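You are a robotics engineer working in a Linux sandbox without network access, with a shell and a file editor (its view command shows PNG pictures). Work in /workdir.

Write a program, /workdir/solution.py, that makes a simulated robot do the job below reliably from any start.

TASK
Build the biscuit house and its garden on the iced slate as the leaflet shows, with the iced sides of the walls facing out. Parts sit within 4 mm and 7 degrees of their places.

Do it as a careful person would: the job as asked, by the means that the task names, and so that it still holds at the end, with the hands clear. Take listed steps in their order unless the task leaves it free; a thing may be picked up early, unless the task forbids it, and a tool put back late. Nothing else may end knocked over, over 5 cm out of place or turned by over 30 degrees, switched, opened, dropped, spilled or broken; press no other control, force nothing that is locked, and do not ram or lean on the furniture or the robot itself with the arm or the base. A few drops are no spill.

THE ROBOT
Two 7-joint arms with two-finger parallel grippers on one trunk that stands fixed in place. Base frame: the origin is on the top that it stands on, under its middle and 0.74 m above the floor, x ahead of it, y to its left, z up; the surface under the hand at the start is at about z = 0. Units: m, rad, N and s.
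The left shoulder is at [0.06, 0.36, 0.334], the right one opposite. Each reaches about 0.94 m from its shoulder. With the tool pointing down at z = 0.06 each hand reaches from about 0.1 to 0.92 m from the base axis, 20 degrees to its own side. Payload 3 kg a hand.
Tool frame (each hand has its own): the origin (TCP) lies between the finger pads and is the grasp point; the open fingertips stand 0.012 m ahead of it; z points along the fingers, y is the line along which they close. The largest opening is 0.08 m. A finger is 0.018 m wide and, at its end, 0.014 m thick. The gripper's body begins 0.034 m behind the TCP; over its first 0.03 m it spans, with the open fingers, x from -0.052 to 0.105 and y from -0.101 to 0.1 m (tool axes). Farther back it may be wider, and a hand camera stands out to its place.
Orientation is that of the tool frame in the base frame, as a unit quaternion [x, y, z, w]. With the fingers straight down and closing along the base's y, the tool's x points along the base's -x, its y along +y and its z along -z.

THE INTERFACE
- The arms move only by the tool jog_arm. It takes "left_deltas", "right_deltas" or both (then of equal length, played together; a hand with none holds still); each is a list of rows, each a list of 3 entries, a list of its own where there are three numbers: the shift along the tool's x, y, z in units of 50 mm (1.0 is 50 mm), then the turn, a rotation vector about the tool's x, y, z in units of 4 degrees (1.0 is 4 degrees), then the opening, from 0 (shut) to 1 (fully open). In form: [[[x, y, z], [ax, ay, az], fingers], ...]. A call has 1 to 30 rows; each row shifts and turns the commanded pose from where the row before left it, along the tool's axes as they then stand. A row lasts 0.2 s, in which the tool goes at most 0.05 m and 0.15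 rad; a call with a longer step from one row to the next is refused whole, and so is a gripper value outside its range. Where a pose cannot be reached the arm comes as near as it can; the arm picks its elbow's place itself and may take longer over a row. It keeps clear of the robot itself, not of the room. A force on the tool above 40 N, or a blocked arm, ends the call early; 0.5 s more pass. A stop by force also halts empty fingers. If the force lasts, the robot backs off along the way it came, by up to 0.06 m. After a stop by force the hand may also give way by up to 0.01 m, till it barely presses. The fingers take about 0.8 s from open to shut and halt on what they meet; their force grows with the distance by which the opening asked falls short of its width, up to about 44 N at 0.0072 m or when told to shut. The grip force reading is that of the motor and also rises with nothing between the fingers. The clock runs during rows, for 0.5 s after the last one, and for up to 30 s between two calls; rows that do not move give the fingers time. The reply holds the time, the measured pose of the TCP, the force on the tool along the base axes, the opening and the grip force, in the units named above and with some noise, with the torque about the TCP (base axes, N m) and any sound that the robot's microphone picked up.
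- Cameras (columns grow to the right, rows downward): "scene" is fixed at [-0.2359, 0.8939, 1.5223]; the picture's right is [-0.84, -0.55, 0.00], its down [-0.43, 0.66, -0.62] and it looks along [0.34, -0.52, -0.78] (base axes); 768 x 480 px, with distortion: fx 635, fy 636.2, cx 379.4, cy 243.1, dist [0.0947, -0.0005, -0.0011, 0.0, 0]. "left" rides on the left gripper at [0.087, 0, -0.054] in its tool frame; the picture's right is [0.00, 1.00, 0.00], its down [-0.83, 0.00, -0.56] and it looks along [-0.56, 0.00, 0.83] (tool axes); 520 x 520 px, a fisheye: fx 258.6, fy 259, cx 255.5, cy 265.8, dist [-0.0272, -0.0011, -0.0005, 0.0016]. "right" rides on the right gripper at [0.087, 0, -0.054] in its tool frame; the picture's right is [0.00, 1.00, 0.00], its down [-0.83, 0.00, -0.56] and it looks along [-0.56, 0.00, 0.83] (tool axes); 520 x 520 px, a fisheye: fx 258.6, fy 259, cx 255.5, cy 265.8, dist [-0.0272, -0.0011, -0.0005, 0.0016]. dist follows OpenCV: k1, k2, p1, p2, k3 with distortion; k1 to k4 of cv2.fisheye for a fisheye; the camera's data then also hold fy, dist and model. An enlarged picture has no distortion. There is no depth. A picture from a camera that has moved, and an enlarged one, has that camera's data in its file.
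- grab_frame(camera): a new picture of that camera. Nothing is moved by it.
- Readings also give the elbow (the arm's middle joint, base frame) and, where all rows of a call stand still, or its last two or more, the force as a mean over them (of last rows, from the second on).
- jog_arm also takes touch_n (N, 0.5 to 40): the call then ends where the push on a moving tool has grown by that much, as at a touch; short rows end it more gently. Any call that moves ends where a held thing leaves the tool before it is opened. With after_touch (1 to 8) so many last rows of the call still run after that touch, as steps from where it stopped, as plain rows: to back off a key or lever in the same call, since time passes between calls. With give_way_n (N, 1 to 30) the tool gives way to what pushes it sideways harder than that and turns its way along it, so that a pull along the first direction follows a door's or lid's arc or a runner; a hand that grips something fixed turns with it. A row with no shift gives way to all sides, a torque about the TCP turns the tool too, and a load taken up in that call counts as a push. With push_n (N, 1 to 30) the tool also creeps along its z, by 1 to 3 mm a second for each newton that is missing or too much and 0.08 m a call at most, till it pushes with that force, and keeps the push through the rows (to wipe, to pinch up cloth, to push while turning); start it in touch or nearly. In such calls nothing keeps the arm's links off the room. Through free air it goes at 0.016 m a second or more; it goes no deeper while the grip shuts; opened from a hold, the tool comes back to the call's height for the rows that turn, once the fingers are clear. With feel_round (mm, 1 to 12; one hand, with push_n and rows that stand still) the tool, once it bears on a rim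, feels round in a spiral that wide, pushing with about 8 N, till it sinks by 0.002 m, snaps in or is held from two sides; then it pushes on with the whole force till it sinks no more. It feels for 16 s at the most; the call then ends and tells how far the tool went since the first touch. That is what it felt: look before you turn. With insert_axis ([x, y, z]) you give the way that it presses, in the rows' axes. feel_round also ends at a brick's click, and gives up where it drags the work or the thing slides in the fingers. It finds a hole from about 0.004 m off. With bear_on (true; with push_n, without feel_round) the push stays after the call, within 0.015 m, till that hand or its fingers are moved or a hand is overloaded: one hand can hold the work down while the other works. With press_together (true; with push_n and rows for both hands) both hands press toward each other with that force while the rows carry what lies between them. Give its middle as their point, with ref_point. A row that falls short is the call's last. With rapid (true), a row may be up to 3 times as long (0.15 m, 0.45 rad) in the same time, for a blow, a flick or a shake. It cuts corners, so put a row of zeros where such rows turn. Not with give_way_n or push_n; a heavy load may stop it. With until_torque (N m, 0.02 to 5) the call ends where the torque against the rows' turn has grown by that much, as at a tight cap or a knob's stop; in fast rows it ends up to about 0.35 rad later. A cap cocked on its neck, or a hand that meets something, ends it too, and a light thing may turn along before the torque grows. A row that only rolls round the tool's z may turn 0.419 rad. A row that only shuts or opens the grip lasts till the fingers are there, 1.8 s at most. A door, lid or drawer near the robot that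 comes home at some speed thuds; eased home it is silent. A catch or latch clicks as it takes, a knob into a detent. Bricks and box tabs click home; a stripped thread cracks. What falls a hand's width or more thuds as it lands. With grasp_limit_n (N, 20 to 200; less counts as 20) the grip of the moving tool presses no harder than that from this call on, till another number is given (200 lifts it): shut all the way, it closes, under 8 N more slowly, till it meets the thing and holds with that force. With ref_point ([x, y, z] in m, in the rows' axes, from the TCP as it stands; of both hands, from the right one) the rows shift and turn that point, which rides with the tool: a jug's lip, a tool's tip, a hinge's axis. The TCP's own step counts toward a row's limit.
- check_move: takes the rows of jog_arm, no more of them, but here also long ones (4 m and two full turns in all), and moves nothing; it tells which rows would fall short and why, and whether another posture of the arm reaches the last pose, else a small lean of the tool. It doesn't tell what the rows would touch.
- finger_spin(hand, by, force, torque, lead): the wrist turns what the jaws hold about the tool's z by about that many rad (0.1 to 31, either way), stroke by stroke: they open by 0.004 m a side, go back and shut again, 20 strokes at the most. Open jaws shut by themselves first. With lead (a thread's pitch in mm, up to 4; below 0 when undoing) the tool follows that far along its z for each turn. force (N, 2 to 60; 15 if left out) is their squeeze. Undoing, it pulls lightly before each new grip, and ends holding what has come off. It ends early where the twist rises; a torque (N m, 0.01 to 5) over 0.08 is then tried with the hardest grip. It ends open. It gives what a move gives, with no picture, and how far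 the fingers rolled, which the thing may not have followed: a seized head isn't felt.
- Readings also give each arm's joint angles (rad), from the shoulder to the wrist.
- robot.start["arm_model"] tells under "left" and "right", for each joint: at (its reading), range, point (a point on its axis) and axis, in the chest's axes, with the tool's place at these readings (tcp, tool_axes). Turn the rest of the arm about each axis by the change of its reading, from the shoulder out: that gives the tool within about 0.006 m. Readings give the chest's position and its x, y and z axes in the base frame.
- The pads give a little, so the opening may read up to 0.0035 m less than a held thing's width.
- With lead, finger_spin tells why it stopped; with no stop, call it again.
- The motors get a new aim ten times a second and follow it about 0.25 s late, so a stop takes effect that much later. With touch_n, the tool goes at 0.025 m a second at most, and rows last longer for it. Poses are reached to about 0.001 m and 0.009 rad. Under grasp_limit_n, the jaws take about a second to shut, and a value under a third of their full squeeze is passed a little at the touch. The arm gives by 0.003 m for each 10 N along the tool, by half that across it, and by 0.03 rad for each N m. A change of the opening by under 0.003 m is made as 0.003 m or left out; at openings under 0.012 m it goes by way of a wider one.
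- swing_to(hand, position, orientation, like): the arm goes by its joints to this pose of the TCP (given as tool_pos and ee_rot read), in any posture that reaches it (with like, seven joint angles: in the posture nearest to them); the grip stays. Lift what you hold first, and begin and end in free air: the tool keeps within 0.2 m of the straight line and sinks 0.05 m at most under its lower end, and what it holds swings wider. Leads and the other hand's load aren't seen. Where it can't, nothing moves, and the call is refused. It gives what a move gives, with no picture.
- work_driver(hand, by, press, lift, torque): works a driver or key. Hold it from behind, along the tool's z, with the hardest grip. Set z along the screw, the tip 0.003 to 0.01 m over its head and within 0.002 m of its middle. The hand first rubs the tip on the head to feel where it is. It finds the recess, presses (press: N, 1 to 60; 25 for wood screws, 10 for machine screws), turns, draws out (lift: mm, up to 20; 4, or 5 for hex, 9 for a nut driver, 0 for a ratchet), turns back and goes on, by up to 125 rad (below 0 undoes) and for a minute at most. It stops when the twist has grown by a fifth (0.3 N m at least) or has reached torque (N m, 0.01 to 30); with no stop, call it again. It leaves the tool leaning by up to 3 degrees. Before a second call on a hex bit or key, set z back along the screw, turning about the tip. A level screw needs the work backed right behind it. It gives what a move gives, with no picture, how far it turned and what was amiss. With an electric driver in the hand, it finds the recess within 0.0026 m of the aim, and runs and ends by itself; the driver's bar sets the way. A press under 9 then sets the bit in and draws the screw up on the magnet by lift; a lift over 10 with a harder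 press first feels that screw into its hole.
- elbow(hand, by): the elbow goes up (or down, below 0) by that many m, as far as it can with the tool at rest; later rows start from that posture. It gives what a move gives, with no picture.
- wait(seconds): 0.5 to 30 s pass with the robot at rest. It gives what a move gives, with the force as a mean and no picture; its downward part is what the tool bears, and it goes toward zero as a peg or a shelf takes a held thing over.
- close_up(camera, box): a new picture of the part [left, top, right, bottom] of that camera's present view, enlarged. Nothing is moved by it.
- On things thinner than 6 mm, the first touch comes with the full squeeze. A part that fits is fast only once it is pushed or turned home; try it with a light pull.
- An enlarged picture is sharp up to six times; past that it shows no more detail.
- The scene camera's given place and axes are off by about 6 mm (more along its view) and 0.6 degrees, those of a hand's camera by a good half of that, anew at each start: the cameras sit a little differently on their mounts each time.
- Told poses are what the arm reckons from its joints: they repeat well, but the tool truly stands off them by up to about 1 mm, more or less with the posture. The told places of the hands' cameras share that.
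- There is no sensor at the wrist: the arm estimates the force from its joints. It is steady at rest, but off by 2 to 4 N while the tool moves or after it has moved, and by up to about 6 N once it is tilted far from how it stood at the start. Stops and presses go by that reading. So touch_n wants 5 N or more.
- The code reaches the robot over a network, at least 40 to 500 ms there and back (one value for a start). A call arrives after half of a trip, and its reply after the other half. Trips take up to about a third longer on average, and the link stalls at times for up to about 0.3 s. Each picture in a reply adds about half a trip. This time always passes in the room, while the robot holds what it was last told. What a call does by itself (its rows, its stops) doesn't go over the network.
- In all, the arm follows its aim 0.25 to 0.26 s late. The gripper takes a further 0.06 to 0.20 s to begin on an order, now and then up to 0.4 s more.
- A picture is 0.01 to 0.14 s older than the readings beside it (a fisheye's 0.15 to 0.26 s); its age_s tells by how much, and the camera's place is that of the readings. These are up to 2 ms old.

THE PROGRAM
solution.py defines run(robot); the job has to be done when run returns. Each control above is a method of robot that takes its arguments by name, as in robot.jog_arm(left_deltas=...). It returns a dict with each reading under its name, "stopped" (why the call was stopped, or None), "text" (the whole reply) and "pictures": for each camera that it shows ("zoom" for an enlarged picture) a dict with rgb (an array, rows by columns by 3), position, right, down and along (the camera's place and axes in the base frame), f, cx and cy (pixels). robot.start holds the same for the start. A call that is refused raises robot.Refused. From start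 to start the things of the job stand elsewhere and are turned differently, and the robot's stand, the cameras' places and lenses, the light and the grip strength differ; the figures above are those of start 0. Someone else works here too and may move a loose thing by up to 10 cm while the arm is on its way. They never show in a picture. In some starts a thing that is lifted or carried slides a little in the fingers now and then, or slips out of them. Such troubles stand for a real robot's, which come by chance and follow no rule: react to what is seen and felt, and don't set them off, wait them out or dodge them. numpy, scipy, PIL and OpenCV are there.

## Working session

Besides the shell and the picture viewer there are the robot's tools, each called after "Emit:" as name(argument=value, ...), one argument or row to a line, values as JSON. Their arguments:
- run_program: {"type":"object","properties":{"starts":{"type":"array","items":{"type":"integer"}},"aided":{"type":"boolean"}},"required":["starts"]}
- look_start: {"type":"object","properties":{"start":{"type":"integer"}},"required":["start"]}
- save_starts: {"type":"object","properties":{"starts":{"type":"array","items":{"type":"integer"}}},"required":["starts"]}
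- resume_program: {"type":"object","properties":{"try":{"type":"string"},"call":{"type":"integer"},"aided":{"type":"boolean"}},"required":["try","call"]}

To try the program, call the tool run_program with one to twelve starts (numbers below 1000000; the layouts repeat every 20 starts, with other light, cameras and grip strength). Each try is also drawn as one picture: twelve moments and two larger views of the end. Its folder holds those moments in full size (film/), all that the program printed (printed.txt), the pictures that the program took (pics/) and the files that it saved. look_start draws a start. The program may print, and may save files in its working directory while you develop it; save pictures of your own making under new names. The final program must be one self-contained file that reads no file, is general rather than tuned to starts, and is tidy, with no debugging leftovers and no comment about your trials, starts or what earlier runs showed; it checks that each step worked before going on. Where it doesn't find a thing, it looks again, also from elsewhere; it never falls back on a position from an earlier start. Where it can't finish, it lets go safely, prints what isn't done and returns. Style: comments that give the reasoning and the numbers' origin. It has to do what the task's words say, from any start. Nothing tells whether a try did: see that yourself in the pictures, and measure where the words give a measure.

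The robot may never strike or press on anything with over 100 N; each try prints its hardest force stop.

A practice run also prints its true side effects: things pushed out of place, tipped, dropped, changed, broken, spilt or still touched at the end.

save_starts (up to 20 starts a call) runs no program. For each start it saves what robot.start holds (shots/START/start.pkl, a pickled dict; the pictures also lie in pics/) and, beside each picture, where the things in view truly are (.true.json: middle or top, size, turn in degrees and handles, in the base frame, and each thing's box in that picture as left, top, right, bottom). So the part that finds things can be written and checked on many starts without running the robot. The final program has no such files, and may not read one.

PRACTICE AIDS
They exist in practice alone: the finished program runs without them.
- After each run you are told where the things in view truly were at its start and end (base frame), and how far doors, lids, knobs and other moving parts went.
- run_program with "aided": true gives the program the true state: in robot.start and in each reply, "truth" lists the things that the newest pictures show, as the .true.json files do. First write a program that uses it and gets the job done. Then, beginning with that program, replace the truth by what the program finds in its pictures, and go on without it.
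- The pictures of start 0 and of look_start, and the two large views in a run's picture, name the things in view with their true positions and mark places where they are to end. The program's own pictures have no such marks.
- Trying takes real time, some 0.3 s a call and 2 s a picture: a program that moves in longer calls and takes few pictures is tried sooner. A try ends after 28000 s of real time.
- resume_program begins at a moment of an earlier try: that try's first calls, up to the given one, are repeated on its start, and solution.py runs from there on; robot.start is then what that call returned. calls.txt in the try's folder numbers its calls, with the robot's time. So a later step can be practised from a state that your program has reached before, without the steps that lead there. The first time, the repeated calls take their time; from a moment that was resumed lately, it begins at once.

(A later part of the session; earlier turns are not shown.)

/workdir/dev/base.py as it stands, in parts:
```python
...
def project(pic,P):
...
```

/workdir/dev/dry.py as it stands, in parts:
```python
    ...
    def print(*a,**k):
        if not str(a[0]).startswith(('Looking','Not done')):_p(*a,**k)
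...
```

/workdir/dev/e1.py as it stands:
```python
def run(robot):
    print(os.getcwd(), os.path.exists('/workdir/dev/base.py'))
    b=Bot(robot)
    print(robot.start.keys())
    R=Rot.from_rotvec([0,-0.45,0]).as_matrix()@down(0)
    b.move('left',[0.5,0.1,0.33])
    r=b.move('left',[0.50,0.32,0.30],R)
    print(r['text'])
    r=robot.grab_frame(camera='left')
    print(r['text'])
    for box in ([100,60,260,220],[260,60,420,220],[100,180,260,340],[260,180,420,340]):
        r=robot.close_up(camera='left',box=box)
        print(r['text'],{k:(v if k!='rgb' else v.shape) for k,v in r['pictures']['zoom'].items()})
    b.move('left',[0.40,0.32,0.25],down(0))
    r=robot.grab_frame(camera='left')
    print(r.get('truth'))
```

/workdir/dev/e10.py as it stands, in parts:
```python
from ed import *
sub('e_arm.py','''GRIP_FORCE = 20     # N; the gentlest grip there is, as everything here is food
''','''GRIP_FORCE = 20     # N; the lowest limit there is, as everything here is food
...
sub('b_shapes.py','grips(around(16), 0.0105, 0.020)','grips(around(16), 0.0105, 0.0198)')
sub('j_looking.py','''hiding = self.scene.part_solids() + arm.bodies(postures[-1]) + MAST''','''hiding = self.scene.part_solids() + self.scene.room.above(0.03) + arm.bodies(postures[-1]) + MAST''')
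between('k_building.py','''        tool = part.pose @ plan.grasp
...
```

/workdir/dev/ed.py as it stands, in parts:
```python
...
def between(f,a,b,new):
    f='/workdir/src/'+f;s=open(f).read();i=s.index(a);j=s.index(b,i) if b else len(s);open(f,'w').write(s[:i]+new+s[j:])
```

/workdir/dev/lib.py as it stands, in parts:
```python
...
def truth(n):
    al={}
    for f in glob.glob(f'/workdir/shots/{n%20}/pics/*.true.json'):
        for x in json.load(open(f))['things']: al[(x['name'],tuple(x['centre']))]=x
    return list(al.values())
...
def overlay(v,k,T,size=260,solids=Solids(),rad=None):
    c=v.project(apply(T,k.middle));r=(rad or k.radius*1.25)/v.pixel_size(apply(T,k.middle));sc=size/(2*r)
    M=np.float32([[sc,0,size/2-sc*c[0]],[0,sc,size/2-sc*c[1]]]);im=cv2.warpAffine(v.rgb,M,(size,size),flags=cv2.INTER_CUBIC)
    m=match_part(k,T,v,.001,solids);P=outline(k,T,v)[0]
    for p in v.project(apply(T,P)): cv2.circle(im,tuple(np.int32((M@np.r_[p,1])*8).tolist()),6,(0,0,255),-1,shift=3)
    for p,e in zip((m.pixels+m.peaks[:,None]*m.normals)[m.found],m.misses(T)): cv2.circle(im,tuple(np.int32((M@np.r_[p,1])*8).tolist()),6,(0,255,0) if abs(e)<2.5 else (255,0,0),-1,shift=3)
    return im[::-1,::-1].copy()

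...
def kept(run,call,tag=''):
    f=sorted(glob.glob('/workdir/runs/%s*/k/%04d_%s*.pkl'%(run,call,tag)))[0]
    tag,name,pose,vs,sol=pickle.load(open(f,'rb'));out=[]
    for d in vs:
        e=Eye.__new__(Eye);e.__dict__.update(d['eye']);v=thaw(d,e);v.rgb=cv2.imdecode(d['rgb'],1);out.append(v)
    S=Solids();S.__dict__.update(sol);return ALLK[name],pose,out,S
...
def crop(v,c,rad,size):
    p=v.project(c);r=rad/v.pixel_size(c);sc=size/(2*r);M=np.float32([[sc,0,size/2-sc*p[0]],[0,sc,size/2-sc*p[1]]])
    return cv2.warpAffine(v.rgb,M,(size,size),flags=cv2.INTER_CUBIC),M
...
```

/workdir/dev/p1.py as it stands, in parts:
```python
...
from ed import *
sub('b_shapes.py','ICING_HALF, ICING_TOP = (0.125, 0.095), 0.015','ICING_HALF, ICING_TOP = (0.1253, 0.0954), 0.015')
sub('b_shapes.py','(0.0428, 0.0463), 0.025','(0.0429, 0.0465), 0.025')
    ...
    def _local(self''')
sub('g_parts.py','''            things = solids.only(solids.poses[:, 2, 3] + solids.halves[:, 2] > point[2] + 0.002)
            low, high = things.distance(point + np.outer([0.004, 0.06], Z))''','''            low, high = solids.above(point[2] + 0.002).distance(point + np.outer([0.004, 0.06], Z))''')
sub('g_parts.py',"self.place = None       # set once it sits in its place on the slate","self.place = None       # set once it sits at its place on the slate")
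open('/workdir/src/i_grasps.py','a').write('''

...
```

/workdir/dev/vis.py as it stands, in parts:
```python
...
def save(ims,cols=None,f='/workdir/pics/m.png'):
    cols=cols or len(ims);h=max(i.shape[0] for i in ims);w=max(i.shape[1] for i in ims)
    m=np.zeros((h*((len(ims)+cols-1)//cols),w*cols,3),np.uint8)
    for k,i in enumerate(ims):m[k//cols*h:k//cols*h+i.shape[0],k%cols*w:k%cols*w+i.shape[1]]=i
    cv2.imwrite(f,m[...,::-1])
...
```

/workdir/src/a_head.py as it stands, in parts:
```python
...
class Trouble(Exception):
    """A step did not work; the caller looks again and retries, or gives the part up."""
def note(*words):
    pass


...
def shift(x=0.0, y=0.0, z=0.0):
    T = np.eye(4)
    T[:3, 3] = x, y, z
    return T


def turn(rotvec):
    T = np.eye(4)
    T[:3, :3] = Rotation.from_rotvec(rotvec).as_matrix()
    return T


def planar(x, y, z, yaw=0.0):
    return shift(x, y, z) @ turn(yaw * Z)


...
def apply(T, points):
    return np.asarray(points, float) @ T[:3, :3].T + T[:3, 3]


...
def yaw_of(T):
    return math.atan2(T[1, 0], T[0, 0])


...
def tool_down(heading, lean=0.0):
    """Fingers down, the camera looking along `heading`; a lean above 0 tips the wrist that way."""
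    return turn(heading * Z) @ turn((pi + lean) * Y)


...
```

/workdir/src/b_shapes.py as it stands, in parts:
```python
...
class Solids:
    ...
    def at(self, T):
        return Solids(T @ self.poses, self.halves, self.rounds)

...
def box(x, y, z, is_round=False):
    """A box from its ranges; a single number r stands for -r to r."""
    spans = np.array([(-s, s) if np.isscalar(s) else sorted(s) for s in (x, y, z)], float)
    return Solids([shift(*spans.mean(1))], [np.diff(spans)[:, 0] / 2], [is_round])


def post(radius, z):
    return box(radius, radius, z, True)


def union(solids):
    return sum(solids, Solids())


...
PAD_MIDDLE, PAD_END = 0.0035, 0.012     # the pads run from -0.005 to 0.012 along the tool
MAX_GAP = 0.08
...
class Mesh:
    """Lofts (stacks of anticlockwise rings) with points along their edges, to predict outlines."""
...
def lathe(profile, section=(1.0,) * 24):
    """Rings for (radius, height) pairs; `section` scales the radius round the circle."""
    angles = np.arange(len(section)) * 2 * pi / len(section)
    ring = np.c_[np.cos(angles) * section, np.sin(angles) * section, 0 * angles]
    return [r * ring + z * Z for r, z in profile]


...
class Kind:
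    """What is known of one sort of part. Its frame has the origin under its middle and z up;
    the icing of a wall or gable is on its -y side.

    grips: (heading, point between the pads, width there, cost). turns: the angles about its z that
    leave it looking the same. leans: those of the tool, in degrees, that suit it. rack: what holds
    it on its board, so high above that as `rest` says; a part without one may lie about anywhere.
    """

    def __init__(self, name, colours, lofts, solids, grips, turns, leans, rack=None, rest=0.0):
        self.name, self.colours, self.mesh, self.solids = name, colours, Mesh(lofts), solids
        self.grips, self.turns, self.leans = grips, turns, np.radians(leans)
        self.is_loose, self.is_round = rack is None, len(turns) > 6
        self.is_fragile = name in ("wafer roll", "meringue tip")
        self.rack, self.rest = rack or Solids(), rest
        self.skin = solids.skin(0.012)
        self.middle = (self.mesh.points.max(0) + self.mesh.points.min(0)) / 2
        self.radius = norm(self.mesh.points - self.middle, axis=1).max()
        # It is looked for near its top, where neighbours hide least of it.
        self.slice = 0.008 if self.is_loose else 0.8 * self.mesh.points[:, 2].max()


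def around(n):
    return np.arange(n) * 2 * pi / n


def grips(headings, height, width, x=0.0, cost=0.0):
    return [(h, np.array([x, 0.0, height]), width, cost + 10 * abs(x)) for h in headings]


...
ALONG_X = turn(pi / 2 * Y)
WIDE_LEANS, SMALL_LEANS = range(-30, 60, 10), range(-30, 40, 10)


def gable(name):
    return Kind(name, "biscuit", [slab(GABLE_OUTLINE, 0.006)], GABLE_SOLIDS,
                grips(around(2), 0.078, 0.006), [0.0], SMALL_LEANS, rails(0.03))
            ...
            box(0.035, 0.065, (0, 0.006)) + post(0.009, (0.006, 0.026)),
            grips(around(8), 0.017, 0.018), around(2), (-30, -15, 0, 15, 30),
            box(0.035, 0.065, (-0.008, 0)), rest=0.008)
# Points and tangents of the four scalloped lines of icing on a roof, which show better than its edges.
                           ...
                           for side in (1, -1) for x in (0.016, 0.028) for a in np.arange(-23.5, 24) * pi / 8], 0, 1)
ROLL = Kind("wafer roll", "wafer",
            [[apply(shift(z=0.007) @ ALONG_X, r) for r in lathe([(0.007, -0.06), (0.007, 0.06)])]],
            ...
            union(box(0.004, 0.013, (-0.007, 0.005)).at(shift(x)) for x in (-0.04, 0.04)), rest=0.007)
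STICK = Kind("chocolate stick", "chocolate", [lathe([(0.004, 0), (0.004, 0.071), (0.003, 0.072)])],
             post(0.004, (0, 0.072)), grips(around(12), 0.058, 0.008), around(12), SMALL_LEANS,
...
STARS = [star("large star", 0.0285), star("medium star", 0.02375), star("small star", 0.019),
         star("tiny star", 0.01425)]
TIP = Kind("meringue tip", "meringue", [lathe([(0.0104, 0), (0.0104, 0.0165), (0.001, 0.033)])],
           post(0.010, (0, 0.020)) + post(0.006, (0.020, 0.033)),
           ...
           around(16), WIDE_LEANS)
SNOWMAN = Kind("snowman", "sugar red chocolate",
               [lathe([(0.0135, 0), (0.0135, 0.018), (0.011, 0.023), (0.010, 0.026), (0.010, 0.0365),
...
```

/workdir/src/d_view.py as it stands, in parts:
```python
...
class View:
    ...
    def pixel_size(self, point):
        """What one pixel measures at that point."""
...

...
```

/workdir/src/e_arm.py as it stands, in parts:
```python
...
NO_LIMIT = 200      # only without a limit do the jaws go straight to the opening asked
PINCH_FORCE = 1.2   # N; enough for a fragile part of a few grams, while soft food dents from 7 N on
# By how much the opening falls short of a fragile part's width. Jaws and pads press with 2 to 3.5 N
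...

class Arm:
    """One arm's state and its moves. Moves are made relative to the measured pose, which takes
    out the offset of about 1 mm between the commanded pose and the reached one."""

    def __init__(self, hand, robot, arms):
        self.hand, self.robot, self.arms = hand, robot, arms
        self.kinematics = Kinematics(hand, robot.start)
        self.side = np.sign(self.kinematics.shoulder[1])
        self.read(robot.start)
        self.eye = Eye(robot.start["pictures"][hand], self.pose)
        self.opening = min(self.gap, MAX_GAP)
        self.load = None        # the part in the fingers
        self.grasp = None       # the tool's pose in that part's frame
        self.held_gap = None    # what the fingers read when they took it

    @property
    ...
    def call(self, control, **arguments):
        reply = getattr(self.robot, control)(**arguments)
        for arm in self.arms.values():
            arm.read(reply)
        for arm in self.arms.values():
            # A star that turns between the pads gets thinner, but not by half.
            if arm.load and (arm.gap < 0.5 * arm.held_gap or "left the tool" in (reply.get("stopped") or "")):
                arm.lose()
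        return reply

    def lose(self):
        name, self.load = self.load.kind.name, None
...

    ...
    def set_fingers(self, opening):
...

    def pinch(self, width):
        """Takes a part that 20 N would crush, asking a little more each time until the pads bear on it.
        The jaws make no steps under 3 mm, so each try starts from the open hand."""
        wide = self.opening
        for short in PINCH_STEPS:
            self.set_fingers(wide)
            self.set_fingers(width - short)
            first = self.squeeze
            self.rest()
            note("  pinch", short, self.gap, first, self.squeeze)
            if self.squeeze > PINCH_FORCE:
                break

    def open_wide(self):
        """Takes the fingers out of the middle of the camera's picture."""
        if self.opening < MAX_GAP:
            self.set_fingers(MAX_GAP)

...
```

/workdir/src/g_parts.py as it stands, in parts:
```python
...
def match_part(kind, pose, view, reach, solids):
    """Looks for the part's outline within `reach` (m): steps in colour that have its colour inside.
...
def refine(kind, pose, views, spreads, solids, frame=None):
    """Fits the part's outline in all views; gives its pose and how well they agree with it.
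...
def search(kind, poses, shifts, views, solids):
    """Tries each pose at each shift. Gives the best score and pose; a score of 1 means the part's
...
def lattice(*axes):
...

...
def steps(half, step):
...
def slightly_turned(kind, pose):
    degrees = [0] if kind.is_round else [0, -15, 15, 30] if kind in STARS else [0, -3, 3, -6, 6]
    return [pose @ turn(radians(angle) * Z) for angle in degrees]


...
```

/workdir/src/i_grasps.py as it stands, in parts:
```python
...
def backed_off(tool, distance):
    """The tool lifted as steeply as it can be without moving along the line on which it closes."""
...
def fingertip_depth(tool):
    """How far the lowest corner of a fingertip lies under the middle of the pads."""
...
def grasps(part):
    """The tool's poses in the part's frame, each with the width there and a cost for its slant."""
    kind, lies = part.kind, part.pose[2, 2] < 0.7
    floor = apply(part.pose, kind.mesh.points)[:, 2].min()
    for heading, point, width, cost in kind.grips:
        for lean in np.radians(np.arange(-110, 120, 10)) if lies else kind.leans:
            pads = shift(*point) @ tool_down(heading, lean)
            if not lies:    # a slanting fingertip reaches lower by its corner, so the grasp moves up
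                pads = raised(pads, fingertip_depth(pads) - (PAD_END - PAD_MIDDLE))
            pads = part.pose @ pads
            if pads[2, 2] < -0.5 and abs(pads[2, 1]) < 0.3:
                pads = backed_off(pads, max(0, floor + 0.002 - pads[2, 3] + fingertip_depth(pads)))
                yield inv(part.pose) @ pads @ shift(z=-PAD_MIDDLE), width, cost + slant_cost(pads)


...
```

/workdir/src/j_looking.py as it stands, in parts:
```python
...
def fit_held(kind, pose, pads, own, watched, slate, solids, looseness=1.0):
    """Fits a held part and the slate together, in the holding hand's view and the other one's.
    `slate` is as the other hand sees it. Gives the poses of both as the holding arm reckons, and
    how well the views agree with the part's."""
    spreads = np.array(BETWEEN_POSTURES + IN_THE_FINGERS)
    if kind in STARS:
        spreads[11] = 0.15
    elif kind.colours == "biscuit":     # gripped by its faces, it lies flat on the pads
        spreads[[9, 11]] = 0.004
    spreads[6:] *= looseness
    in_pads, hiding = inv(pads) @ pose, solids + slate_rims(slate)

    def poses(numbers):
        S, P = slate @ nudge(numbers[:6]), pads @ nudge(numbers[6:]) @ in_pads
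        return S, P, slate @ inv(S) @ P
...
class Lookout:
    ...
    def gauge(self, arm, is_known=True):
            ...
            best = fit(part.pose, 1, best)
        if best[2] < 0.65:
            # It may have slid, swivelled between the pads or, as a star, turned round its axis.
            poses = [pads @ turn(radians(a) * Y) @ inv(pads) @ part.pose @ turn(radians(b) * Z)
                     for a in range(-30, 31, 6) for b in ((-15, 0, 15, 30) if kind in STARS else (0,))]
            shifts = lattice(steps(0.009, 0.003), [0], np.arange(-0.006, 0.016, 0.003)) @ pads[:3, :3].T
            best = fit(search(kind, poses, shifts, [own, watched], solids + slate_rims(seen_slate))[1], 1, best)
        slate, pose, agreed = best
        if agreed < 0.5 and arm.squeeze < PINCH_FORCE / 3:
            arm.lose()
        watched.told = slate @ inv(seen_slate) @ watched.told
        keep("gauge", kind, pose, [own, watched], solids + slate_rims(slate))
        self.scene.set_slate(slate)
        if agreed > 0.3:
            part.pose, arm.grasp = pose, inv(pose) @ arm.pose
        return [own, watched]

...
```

```bash
cd /workdir; cp -r src /tmp/src_023; cat > /tmp/e.py <<'E'
import sys;sys.path.insert(0,'/workdir/dev');from ed import *
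f='b_shapes.py'
between(f,'    grips: (heading, point','        self.rack, self.rest','''    grips: (frame between the pads, width there, cost). turns: the angles about its z that leave it
    looking the same. leans: those of the tool, in degrees, that suit it. rack: what holds it on its
    board, so high above that as `rest` says; a part without one may lie about anywhere. pinches: for
    a part that 20 N would dent, by how much the opening falls short of its width, try by try.
    """

    def __init__(self, name, colours, lofts, solids, grips, turns, leans, rack=None, rest=0.0, pinches=()):
        self.name, self.colours, self.mesh, self.solids = name, colours, Mesh(lofts), solids
        self.grips, self.turns, self.leans, self.pinches = grips, turns, np.radians(leans), pinches
        self.is_loose, self.is_round = rack is None, len(turns) > 6
''')
sub(f,'''    return [(h, np.array([x, 0.0, height]), width, cost + 10 * abs(x)) for h in headings]''',
'''    return [(planar(x, 0, height, heading), width, cost + 10 * abs(x)) for heading in headings]''')
sub(f,'''WIDE_LEANS, SMALL_LEANS = range(-30, 60, 10), range(-30, 40, 10)
''','''WIDE_LEANS, SMALL_LEANS = range(-30, 60, 10), range(-30, 40, 10)
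# The pads press with 2 to 4 N for each mm. At about 3 N the jaws may snap shut with their full force,
# so a grip stays well under that (the first two tries only centre the part) or goes straight past it.
LIGHT_PINCH, FIRM_PINCH = (-0.0015, -0.0005, 0.0005), (0.0027,)
''')
sub(f,'''            grips(around(8), 0.017, 0.018), around(2), (-30, -15, 0, 15, 30),
            box(0.035, 0.065, (-0.008, 0)), rest=0.008)''','''            grips(around(8), 0.017, 0.0172), around(2), (-30, -15, 0, 15, 30),
            box(0.035, 0.065, (-0.008, 0)), rest=0.008, pinches=FIRM_PINCH)''')
between(f,'ROLL = Kind(','STICK = Kind(','''# Held far from its middle, the roll swivels in a light pinch. Where the palm lacks room, it is rather tilted round it.
ROLL = Kind("wafer roll", "wafer",
            [[apply(shift(z=0.007) @ ALONG_X, r) for r in lathe([(0.007, -0.06), (0.007, 0.06)])]],
            post(0.007, (-0.06, 0.06)).at(shift(z=0.007) @ ALONG_X),
            [(shift(x, 0, 0.007) @ turn(tilt * X) @ planar(0, 0, 0.005, heading), 0.014, 3000 * x * x + 2 * abs(tilt))
             for x in (0, -0.012, 0.012, -0.024, 0.024) for tilt in np.radians(range(-24, 25, 8))
             for heading in around(2)],
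            around(2), WIDE_LEANS, union(box(0.004, 0.013, (-0.007, 0.005)).at(shift(x)) for x in (-0.04, 0.04)),
            rest=0.007, pinches=LIGHT_PINCH)
''')
between(f,'TIP = Kind(','SNOWMAN = Kind(','''# The tip has eight ribs and, like a star, sits best with a valley towards each pad. Beside a board's
# edge the fingers may have to take it higher up, where they hold less of it.
TIP = Kind("meringue tip", "meringue", [lathe([(0.0105, 0), (0.0105, 0.0165)], (0.85, 0.895, 1.0, 0.895) * 8)
                                        + lathe([(0.010, 0.0166), (0.001, 0.033)], (1.0,) * 32)],
           post(0.010, (0, 0.020)) + post(0.006, (0.020, 0.033)),
           [g for height, cost in ((0.0105, 0.0), (0.015, 0.7), (0.020, 2.5))
            for askew, width in ((0, 0.019), (-1, 0.020), (1, 0.020), (2, 0.0205))
            for g in grips(around(8) + askew * pi / 16, height, width, cost=cost + 3 * abs(askew))],
           around(16), WIDE_LEANS, pinches=LIGHT_PINCH)
''')
f='e_arm.py'
between(f,'PINCH_FORCE = 1.2','\n\nclass Arm','FIRM = 4.0          # N; under this, the motor\'s reading does not tell whether something is held\n')
sub(f,'''        self.held_gap = None    # what the fingers read when they took it
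''','''        self.hold = None        # the fingers' gap and force when they took it
''')
sub(f,'''            # A star that turns between the pads gets thinner, but not by half.
            if arm.load and (arm.gap < 0.5 * arm.held_gap or "left the tool" in (reply.get("stopped") or "")):
                arm.lose()
        return reply
''','''            if arm.load and (arm.is_slack() or "left the tool" in (reply.get("stopped") or "")):
                arm.lose()
        return reply

    def is_slack(self):
        """Whether the fingers have lost their hold. A star that turns in them gets thinner, but not by half."""
        gap, squeeze = self.hold
        return self.gap < gap / 2 or squeeze > FIRM and self.squeeze < FIRM / 5
''')
between(f,'    def pinch(self, width):','    def open_wide','''    def set_exactly(self, opening):
        """Sets the opening to 0.15 mm, in free air. The jaws move by whole millimetres, from a fraction
        that is another one each time they have been at their stop. The gap reads in steps of up to
        0.4 mm, so it is read at several openings."""
        for _ in range(25):
            self.set_fingers(MAX_GAP)
            misses = []
            for wider in (0.014, 0.011, 0.007, 0.004, 0):
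                self.set_fingers(opening + wider)
                misses.append(self.gap - self.opening)
                if abs(np.mean(misses)) > 0.0001 + 0.00025 / len(misses):
                    break
            else:
                note("  exact", _, np.round(1000 * np.array(misses), 2))
                return
        raise Trouble("the fingers can't be set finely enough")

    def pinch(self, openings):
        """Closes the fingers to each of these openings in turn; they make no steps under 3 mm."""
        for opening in openings:
            if self.opening < opening + 0.003:
                self.set_fingers(self.opening + 0.003)
            self.set_fingers(opening)
            note("  pinch", opening, self.gap, self.squeeze)

''')
f='i_grasps.py'
between(f,'    for heading, point, width, cost in kind.grips:','                pads = backed_off(pads, max(0','''    for frame, width, cost in kind.grips:
        for lean in np.radians(np.arange(-110, 120, 10)) if lies else kind.leans:
            pads = part.pose @ frame @ tool_down(0, lean)
            if not lies:    # a slanting fingertip reaches lower by its corner, so the grasp moves up
                pads = backed_off(pads, fingertip_depth(tool_down(0, lean)) - (PAD_END - PAD_MIDDLE))
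            if pads[2, 2] < -0.5 and abs(pads[2, 1]) < (0.3 if lies else 0.45):
''')
f='g_parts.py'
sub(f,'''    degrees = [0] if kind.is_round else [0, -15, 15, 30] if kind in STARS else [0, -3, 3, -6, 6]
''','''    degrees = ([0, -15, 15, 30] if kind in STARS else [0, -9, 9, -18, 18] if kind is TIP
               else [0] if kind.is_round else [0, -3, 3, -6, 6])
''')
f='j_looking.py'
sub(f,'''        if agreed < 0.5 and arm.squeeze < PINCH_FORCE / 3:''','''        if agreed < 0.35 and arm.squeeze < FIRM:''')
sub(f,"    if kind in STARS:\n        spreads[11]","    if kind in STARS + [TIP]:\n        spreads[11]")
E
python /tmp/e.py; export OMP_NUM_THREADS=1; cat > /tmp/b.py <<'E'
import sys;sys.path.insert(0,'/workdir/dev');from lib import *
fs=sorted(glob.glob('/workdir/runs/0[12]*/k/*confirm_meringue*'));print(len(fs))
ims=[];seen=set()
for f in fs:
    run=f.split('/')[3];c=int(f.split('/')[-1][:4])
    if run in seen: continue
    seen.add(run)
    try:k,T,vs,S=kept(run,c,'confirm')
    except Exception as e: continue
    ty=[x['yaw'] for x in truth(num(run)) if x['name']=='meringue tip'];o=[]
    for a in (0,15,30):
        P=search(k,slightly_turned(k,T@turn(radians(a)*Z)),lattice(steps(0.004, 0.002), steps(0.004, 0.002), [0]),vs,S)[1]
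        P,ag=refine(k,P,vs,[0.002, 0.002, 0.0005, .02, .02, 0.1],S);o.append('%4.1f %.2f'%(math.degrees(yaw_of(P))%45,ag))
    print(run,round(T[2,2],1),ty and '%4.1f'%(ty[0]%45),o)
    im=overlay(vs[0],k,P,300,S);cv2.putText(im,run[:3]+':'+run[9:],(3,14),0,.5,(255,0,0));ims.append(im)
save(ims[-12:],4)
E
python /tmp/b.py
```

```text
490
014_start10 1.0 [] ['36.1 0.00', '33.1 0.00', '30.1 0.00']
019_start40 1.0 [] ['38.1 0.74', '34.6 0.78', '25.1 0.85']
019_start41 1.0 [] ['13.4 0.69', '14.8 0.67', '14.3 0.67']
019_start42 1.0 19.0 [' 1.4 0.81', '44.5 0.78', '24.7 0.70']
019_start43 1.0 [] [' 6.7 0.79', ' 4.8 0.80', '11.9 0.83']
019_start44 1.0 14.0 ['33.3 0.91', '36.2 0.91', '42.2 0.88']
019_start45 1.0 [] [' 8.7 0.75', ' 8.1 0.73', '10.1 0.76']
019_start47 1.0 [] ['24.0 0.75', '37.2 0.68', '22.5 0.79']
021_start52 1.0 [] ['21.0 0.62', '16.1 0.66', ' 6.8 0.60']
021_start59 1.0 [] [' 5.9 0.88', ' 4.3 0.90', ' 2.9 0.90']
021_start65 1.0 [] [' 1.1 0.77', '44.0 0.77', ' 5.7 0.85']
022_start43 1.0 [] ['37.1 0.79', '35.3 0.80', '10.6 0.83']
022_start47 1.0 [] ['37.5 0.67', '20.5 0.81', '19.6 0.63']
022_start49 1.0 [] [' 4.9 0.85', ' 4.5 0.87', ' 5.8 0.87']
022_start51 -0.1 31.0 ['37.2 0.81', '44.5 0.78', ' 2.0 0.75']
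023_start67 1.0 [] ['37.7 0.71', '33.8 0.73', '40.8 0.72']
023_start70 1.0 [] ['37.2 0.74', '31.5 0.73', '39.3 0.80']
023_start71 -0.0 31.0 ['23.7 0.79', '32.2 0.76', '31.4 0.81']
023_start72 1.0 [] ['42.7 0.65', '40.9 0.65', '37.0 0.72']
023_start74 1.0 [] ['24.0 0.81', '40.7 0.80', '38.8 0.80']
023_start77 1.0 [] [' 1.2 0.75', ' 3.2 0.61', ' 4.8 0.75']
024_start43 1.0 [] [' 2.6 0.80', ' 1.4 0.78', ' 5.8 0.79']
024_start47 1.0 [] ['27.9 0.65', '27.1 0.54', '30.1 0.70']
024_start49 1.0 [] [' 2.0 0.70', ' 6.0 0.83', ' 3.1 0.77']
024_start70 1.0 [] ['26.8 0.73', '13.1 0.68', '19.3 0.70']
025_start43 1.0 [] [' 8.0 0.80', ' 4.8 0.85', ' 8.6 0.79']
025_start49 1.0 [] ['40.9 0.88', '39.7 0.77', '43.6 0.75']
025_start51 -0.0 31.0 ['22.6 0.78', '33.3 0.77', '34.6 0.79']
025_start70 1.0 [] ['26.3 0.75', ' 7.8 0.77', ' 0.8 0.76']
026_start43 1.0 [] [' 6.8 0.76', ' 5.4 0.73', '10.0 0.77']
026_start49 1.0 [] ['42.6 0.76', '39.4 0.75', '43.2 0.71']
026_start70 1.0 [] ['22.8 0.93', '25.8 0.85', '19.7 0.95']
027_start61 1.0 [] [' 6.0 0.78', '10.0 0.75', ' 7.9 0.72']
027_start63 1.0 [] [' 1.3 0.92', ' 0.5 0.78', ' 5.0 0.75']
027_start66 1.0 [] ['13.2 0.73', ' 9.5 0.71', '13.8 0.73']
027_start77 1.0 [] ['43.9 0.88', '41.0 0.81', ' 2.4 0.72']
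```

View /workdir/pics/m.png

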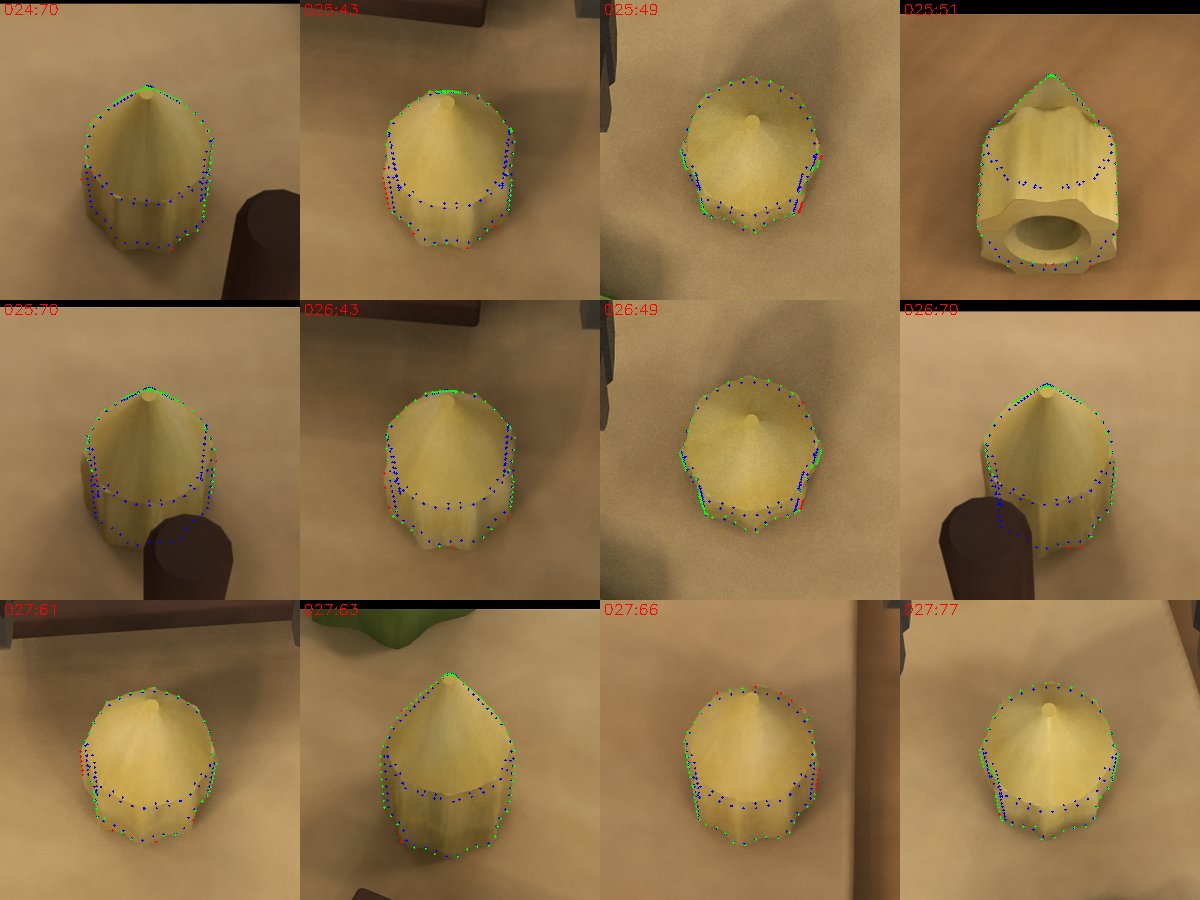

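```bash
cd /workdir; sed -n '/^class Matches/,/^def best_guess/p;/^def agreement/,/^$/p;/^def profiles/,/^$/p;/^def edge_normals/,/^$/p' src/*.py | head -90; export OMP_NUM_THREADS=1; cat > /tmp/c.py <<'E'
import sys;sys.path.insert(0,'/workdir/dev');from lib import *
from scipy.optimize import minimize
D=[]
for run in ['025_start51','025_start49','027_start63','027_start77','023_start67','021_start59','021_start52','023_start71','027_start66']:
    f=sorted(glob.glob('/workdir/runs/%s/k/*confirm_meringue*'%run))[0];k,T,vs,S=kept(run,int(f.split('/')[-1][:4]),'confirm');v=vs[0]
    D.append((run,T,v,S))
ims=[]
for run,T,v,S in D[:6]:
    ims.append(crop(v,apply(T,TIP.middle),0.019,400)[0][::-1,::-1]);print(v.pixel_size(T[:3,3])*1000)
# rectified base of the lying tip
run,T,v,S=D[0];T=refine(TIP,T,[v],[.002,.002,.0005,.05,.05,.3],S)[0]
g=np.stack(np.meshgrid(np.linspace(-.0125,.0125,400),np.linspace(-.0125,.0125,400),[0]),-1).reshape(-1,3);p=v.project(apply(T,g)).reshape(400,400,2).astype('f')
ims[0]=cv2.remap(v.rgb,p[...,0],p[...,1],cv2.INTER_CUBIC)
for r in (8,9,10,11):cv2.circle(ims[0],(200,200),16*r,(255,0,0))
save(ims,3)
E
python /tmp/c.py
```

```text
def edge_normals(view, points, tangents, outward):
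    """The pixels of edge points, and the edge's outward normals in the picture."""
    pixels = view.project(points)
    normals = unit(view.project(points + 1e-4 * tangents) - pixels)[:, ::-1] * [1, -1]
    return pixels, normals * np.sign(((view.project(points + 1e-4 * outward) - pixels) * normals).sum(1))[:, None]

def profiles(view, image, points, tangents, outward, reach):
    """The image across each edge point, from inside to outside, averaged a little along the edge.
    Gives the points' pixels, their normals, the offsets along those, and the values there."""
    pixels, normals = edge_normals(view, points, tangents, outward)
    along = normals[:, ::-1] * [1, -1]
    offsets = np.arange(-math.ceil(reach) - 3, math.ceil(reach) + 3.1, 0.5)
    spots = (pixels[:, None, None] + offsets[:, None, None] * normals[:, None, None]
             + np.arange(-2, 3)[:, None] * along[:, None, None])
    return pixels, normals, offsets, sample(image, spots).mean(2)

class Matches:
    """The edge points of a model that one view has in sight, and where it shows them.

    For each point: its place in the model, its pixel and normal at the pose looked at, and the
    strength of the edge at the offsets along that normal, in units of the least that counts.
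    The match is the best peak within `reach` pixels, where near ones are preferred.
    """

    def __init__(self, view, pose, points, pixels, normals, offsets, strength, reach):
        self.view, self.points, self.pixels, self.normals = view, points, pixels, normals
        self.offsets, self.strength = offsets, strength
        middle = strength[:, 1:-1]
        is_peak = (middle >= strength[:, :-2]) & (middle > strength[:, 2:]) & (np.abs(offsets[1:-1]) <= reach)
        rated = is_peak * middle * np.exp(-0.5 * (offsets[1:-1] / reach) ** 2)
        rows, best = np.arange(len(rated)), rated.argmax(1)
        a, b, c = (strength[rows, best + i] for i in range(3))
        self.found = rated[rows, best] > 1
        self.peaks = offsets[best + 1] + 0.25 * np.clip((a - c) / np.minimum(a - 2 * b + c, -1e-9), -1, 1)
        size = norm(apply(pose, points) - view.position, axis=1) / view.lens.focal[0]
        # An edge is good to 0.3 px and the models to 0.25 mm; wide searches are trusted less.
        self.spread = np.sqrt(0.3 ** 2 + (0.00025 / size) ** 2 + (reach / 6) ** 2)

    def offsets_at(self, pose):
        return ((self.view.project(apply(pose, self.points)) - self.pixels) * self.normals).sum(1)

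    def misses(self, pose):
        """How far off the model is at this pose, in units of the expected spread."""
        return ((self.offsets_at(pose) - self.peaks) / self.spread)[self.found]


def best_guess(matches, poses, spreads):
def agreement(matches, pose):
    """The share of the edge points in sight that the pictures show where this pose puts them."""
    hits = sum((np.abs(m.misses(pose)) < 2).sum() for m in matches)
    return hits / max(sum(len(m.points) for m in matches), 12)

0.09111392873681565
0.13944753008211191
0.1088350386299737
0.12387028604443615
0.12432923568418569
0.12186740503503972
```

View /workdir/pics/m.png

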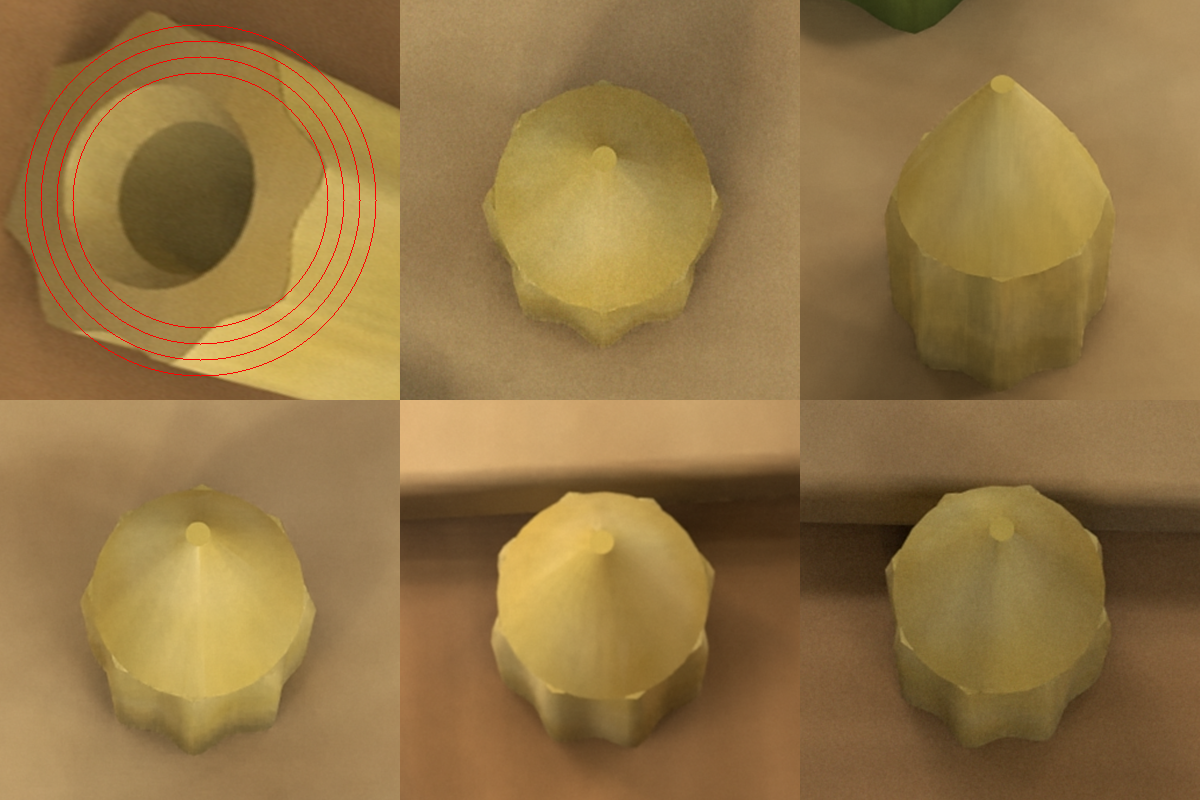

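```bash
cd /workdir; export OMP_NUM_THREADS=1; cat > /tmp/c.py <<'E'
import sys;sys.path.insert(0,'/workdir/dev');from lib import *
from scipy.optimize import minimize
D=[]
for run in ['025_start49','027_start63','027_start77','023_start67','021_start59','021_start52','027_start66','023_start74','023_start71']:
    f=sorted(glob.glob('/workdir/runs/%s/k/*confirm_meringue*'%run))[0];k,T,vs,S=kept(run,int(f.split('/')[-1][:4]),'confirm');v=vs[0]
    D.append([run,T,v,S])
def setshape(p):
    R,a,b,c,h,rc,H=p/1000
    TIP.mesh=Mesh([lathe([(1,0),(1,h)],(a,b,c,R,c,b)*8)+lathe([(rc,h+.0001),(.001,H)],(1.,)*48)],.001)
def fit(T,v,S):
    P,ag=refine(TIP,T,[v],[.002,.002,.0015,.02,.02,.1],S);m=match_part(TIP,P,v,.001,S)
    return np.exp(-.5*m.misses(P)**2*2).sum()/len(m.points),P
p=np.array([10.5,8.7,9.0,9.75,16.5,9.8,33.])
for it in range(4):
    setshape(p)
    for d in D:
        r=[fit(d[1]@turn(radians(a)*Z),d[2],d[3]) for a in range(0,45,5)];d[1]=max(r,key=lambda x:x[0])[1]
        if it in(0,3):print(d[0],'%.0f'%(math.degrees(yaw_of(d[1]))%45),np.round([x[0] for x in r],2),d[1][2,3].round(4))
    def sc(p): setshape(p);return np.mean([fit(*d[1:])[0] for d in D])
    best=sc(p)
    for i,st in enumerate([.25,.3,.3,.3,.8,.2,.6]):
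        for sg in (1,-1):
            q=p.copy();q[i]+=sg*st/(1+it//2);s=sc(q)
            if s>best:best,p=s,q;break
    print(p,best,flush=True)
setshape(p);save([overlay(d[2],TIP,d[1],400,d[3],.019) for d in D],3)
E
time python /tmp/c.py
```

```text
025_start49 44 [0.55 0.53 0.5  0.52 0.42 0.46 0.54 0.53 0.54] 0.0127
027_start63 2 [0.62 0.6  0.56 0.54 0.57 0.5  0.53 0.55 0.61] 0.0137
027_start77 4 [0.59 0.6  0.55 0.52 0.52 0.58 0.6  0.55 0.6 ] 0.0136
023_start67 36 [0.27 0.4  0.47 0.47 0.44 0.46 0.47 0.49 0.47] 0.0008
021_start59 6 [0.31 0.42 0.49 0.64 0.66 0.67 0.68 0.62 0.62] 0.0029
021_start52 35 [0.47 0.56 0.48 0.49 0.56 0.58 0.58 0.58 0.56] 0.0012
027_start66 12 [0.43 0.6  0.56 0.56 0.52 0.41 0.42 0.41 0.45] 0.0143
023_start74 35 [0.48 0.47 0.54 0.57 0.56 0.52 0.52 0.46 0.44] 0.0135
023_start71 21 [0.61 0.6  0.59 0.54 0.54 0.54 0.52 0.5  0.51] 0.0132
[10.5   9.    9.3  10.05 16.5   9.8  32.4 ] 0.7257020210514875
[10.5   9.    9.3  10.05 16.5   9.8  32.4 ] 0.7422003645849977
[10.625  9.15   9.3   10.2   16.9    9.8   32.4  ] 0.7644522619087838
025_start49 44 [0.74 0.75 0.72 0.7  0.27 0.29 0.35 0.77 0.76] 0.0146
027_start63 3 [0.85 0.83 0.84 0.83 0.56 0.58 0.82 0.85 0.84] 0.0147
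027_start77 3 [0.88 0.88 0.87 0.86 0.36 0.42 0.87 0.87 0.86] 0.0143
023_start67 38 [0.62 0.63 0.62 0.58 0.27 0.36 0.42 0.48 0.61] 0.0022
021_start59 6 [0.79 0.8  0.78 0.77 0.23 0.76 0.77 0.79 0.78] 0.0026
021_start52 37 [0.57 0.59 0.59 0.58 0.53 0.36 0.53 0.53 0.54] 0.0014
027_start66 13 [0.86 0.86 0.84 0.83 0.45 0.64 0.85 0.87 0.87] 0.0152
023_start74 34 [0.79 0.81 0.79 0.78 0.57 0.54 0.76 0.78 0.8 ] 0.0146
023_start71 13 [0.76 0.76 0.75 0.71 0.55 0.61 0.65 0.76 0.76] 0.0131
[10.625  9.15   9.3   10.2   16.9    9.8   32.4  ] 0.7689565564804132
real	0m57.487s
user	0m57.322s
sys	0m1.472s
```

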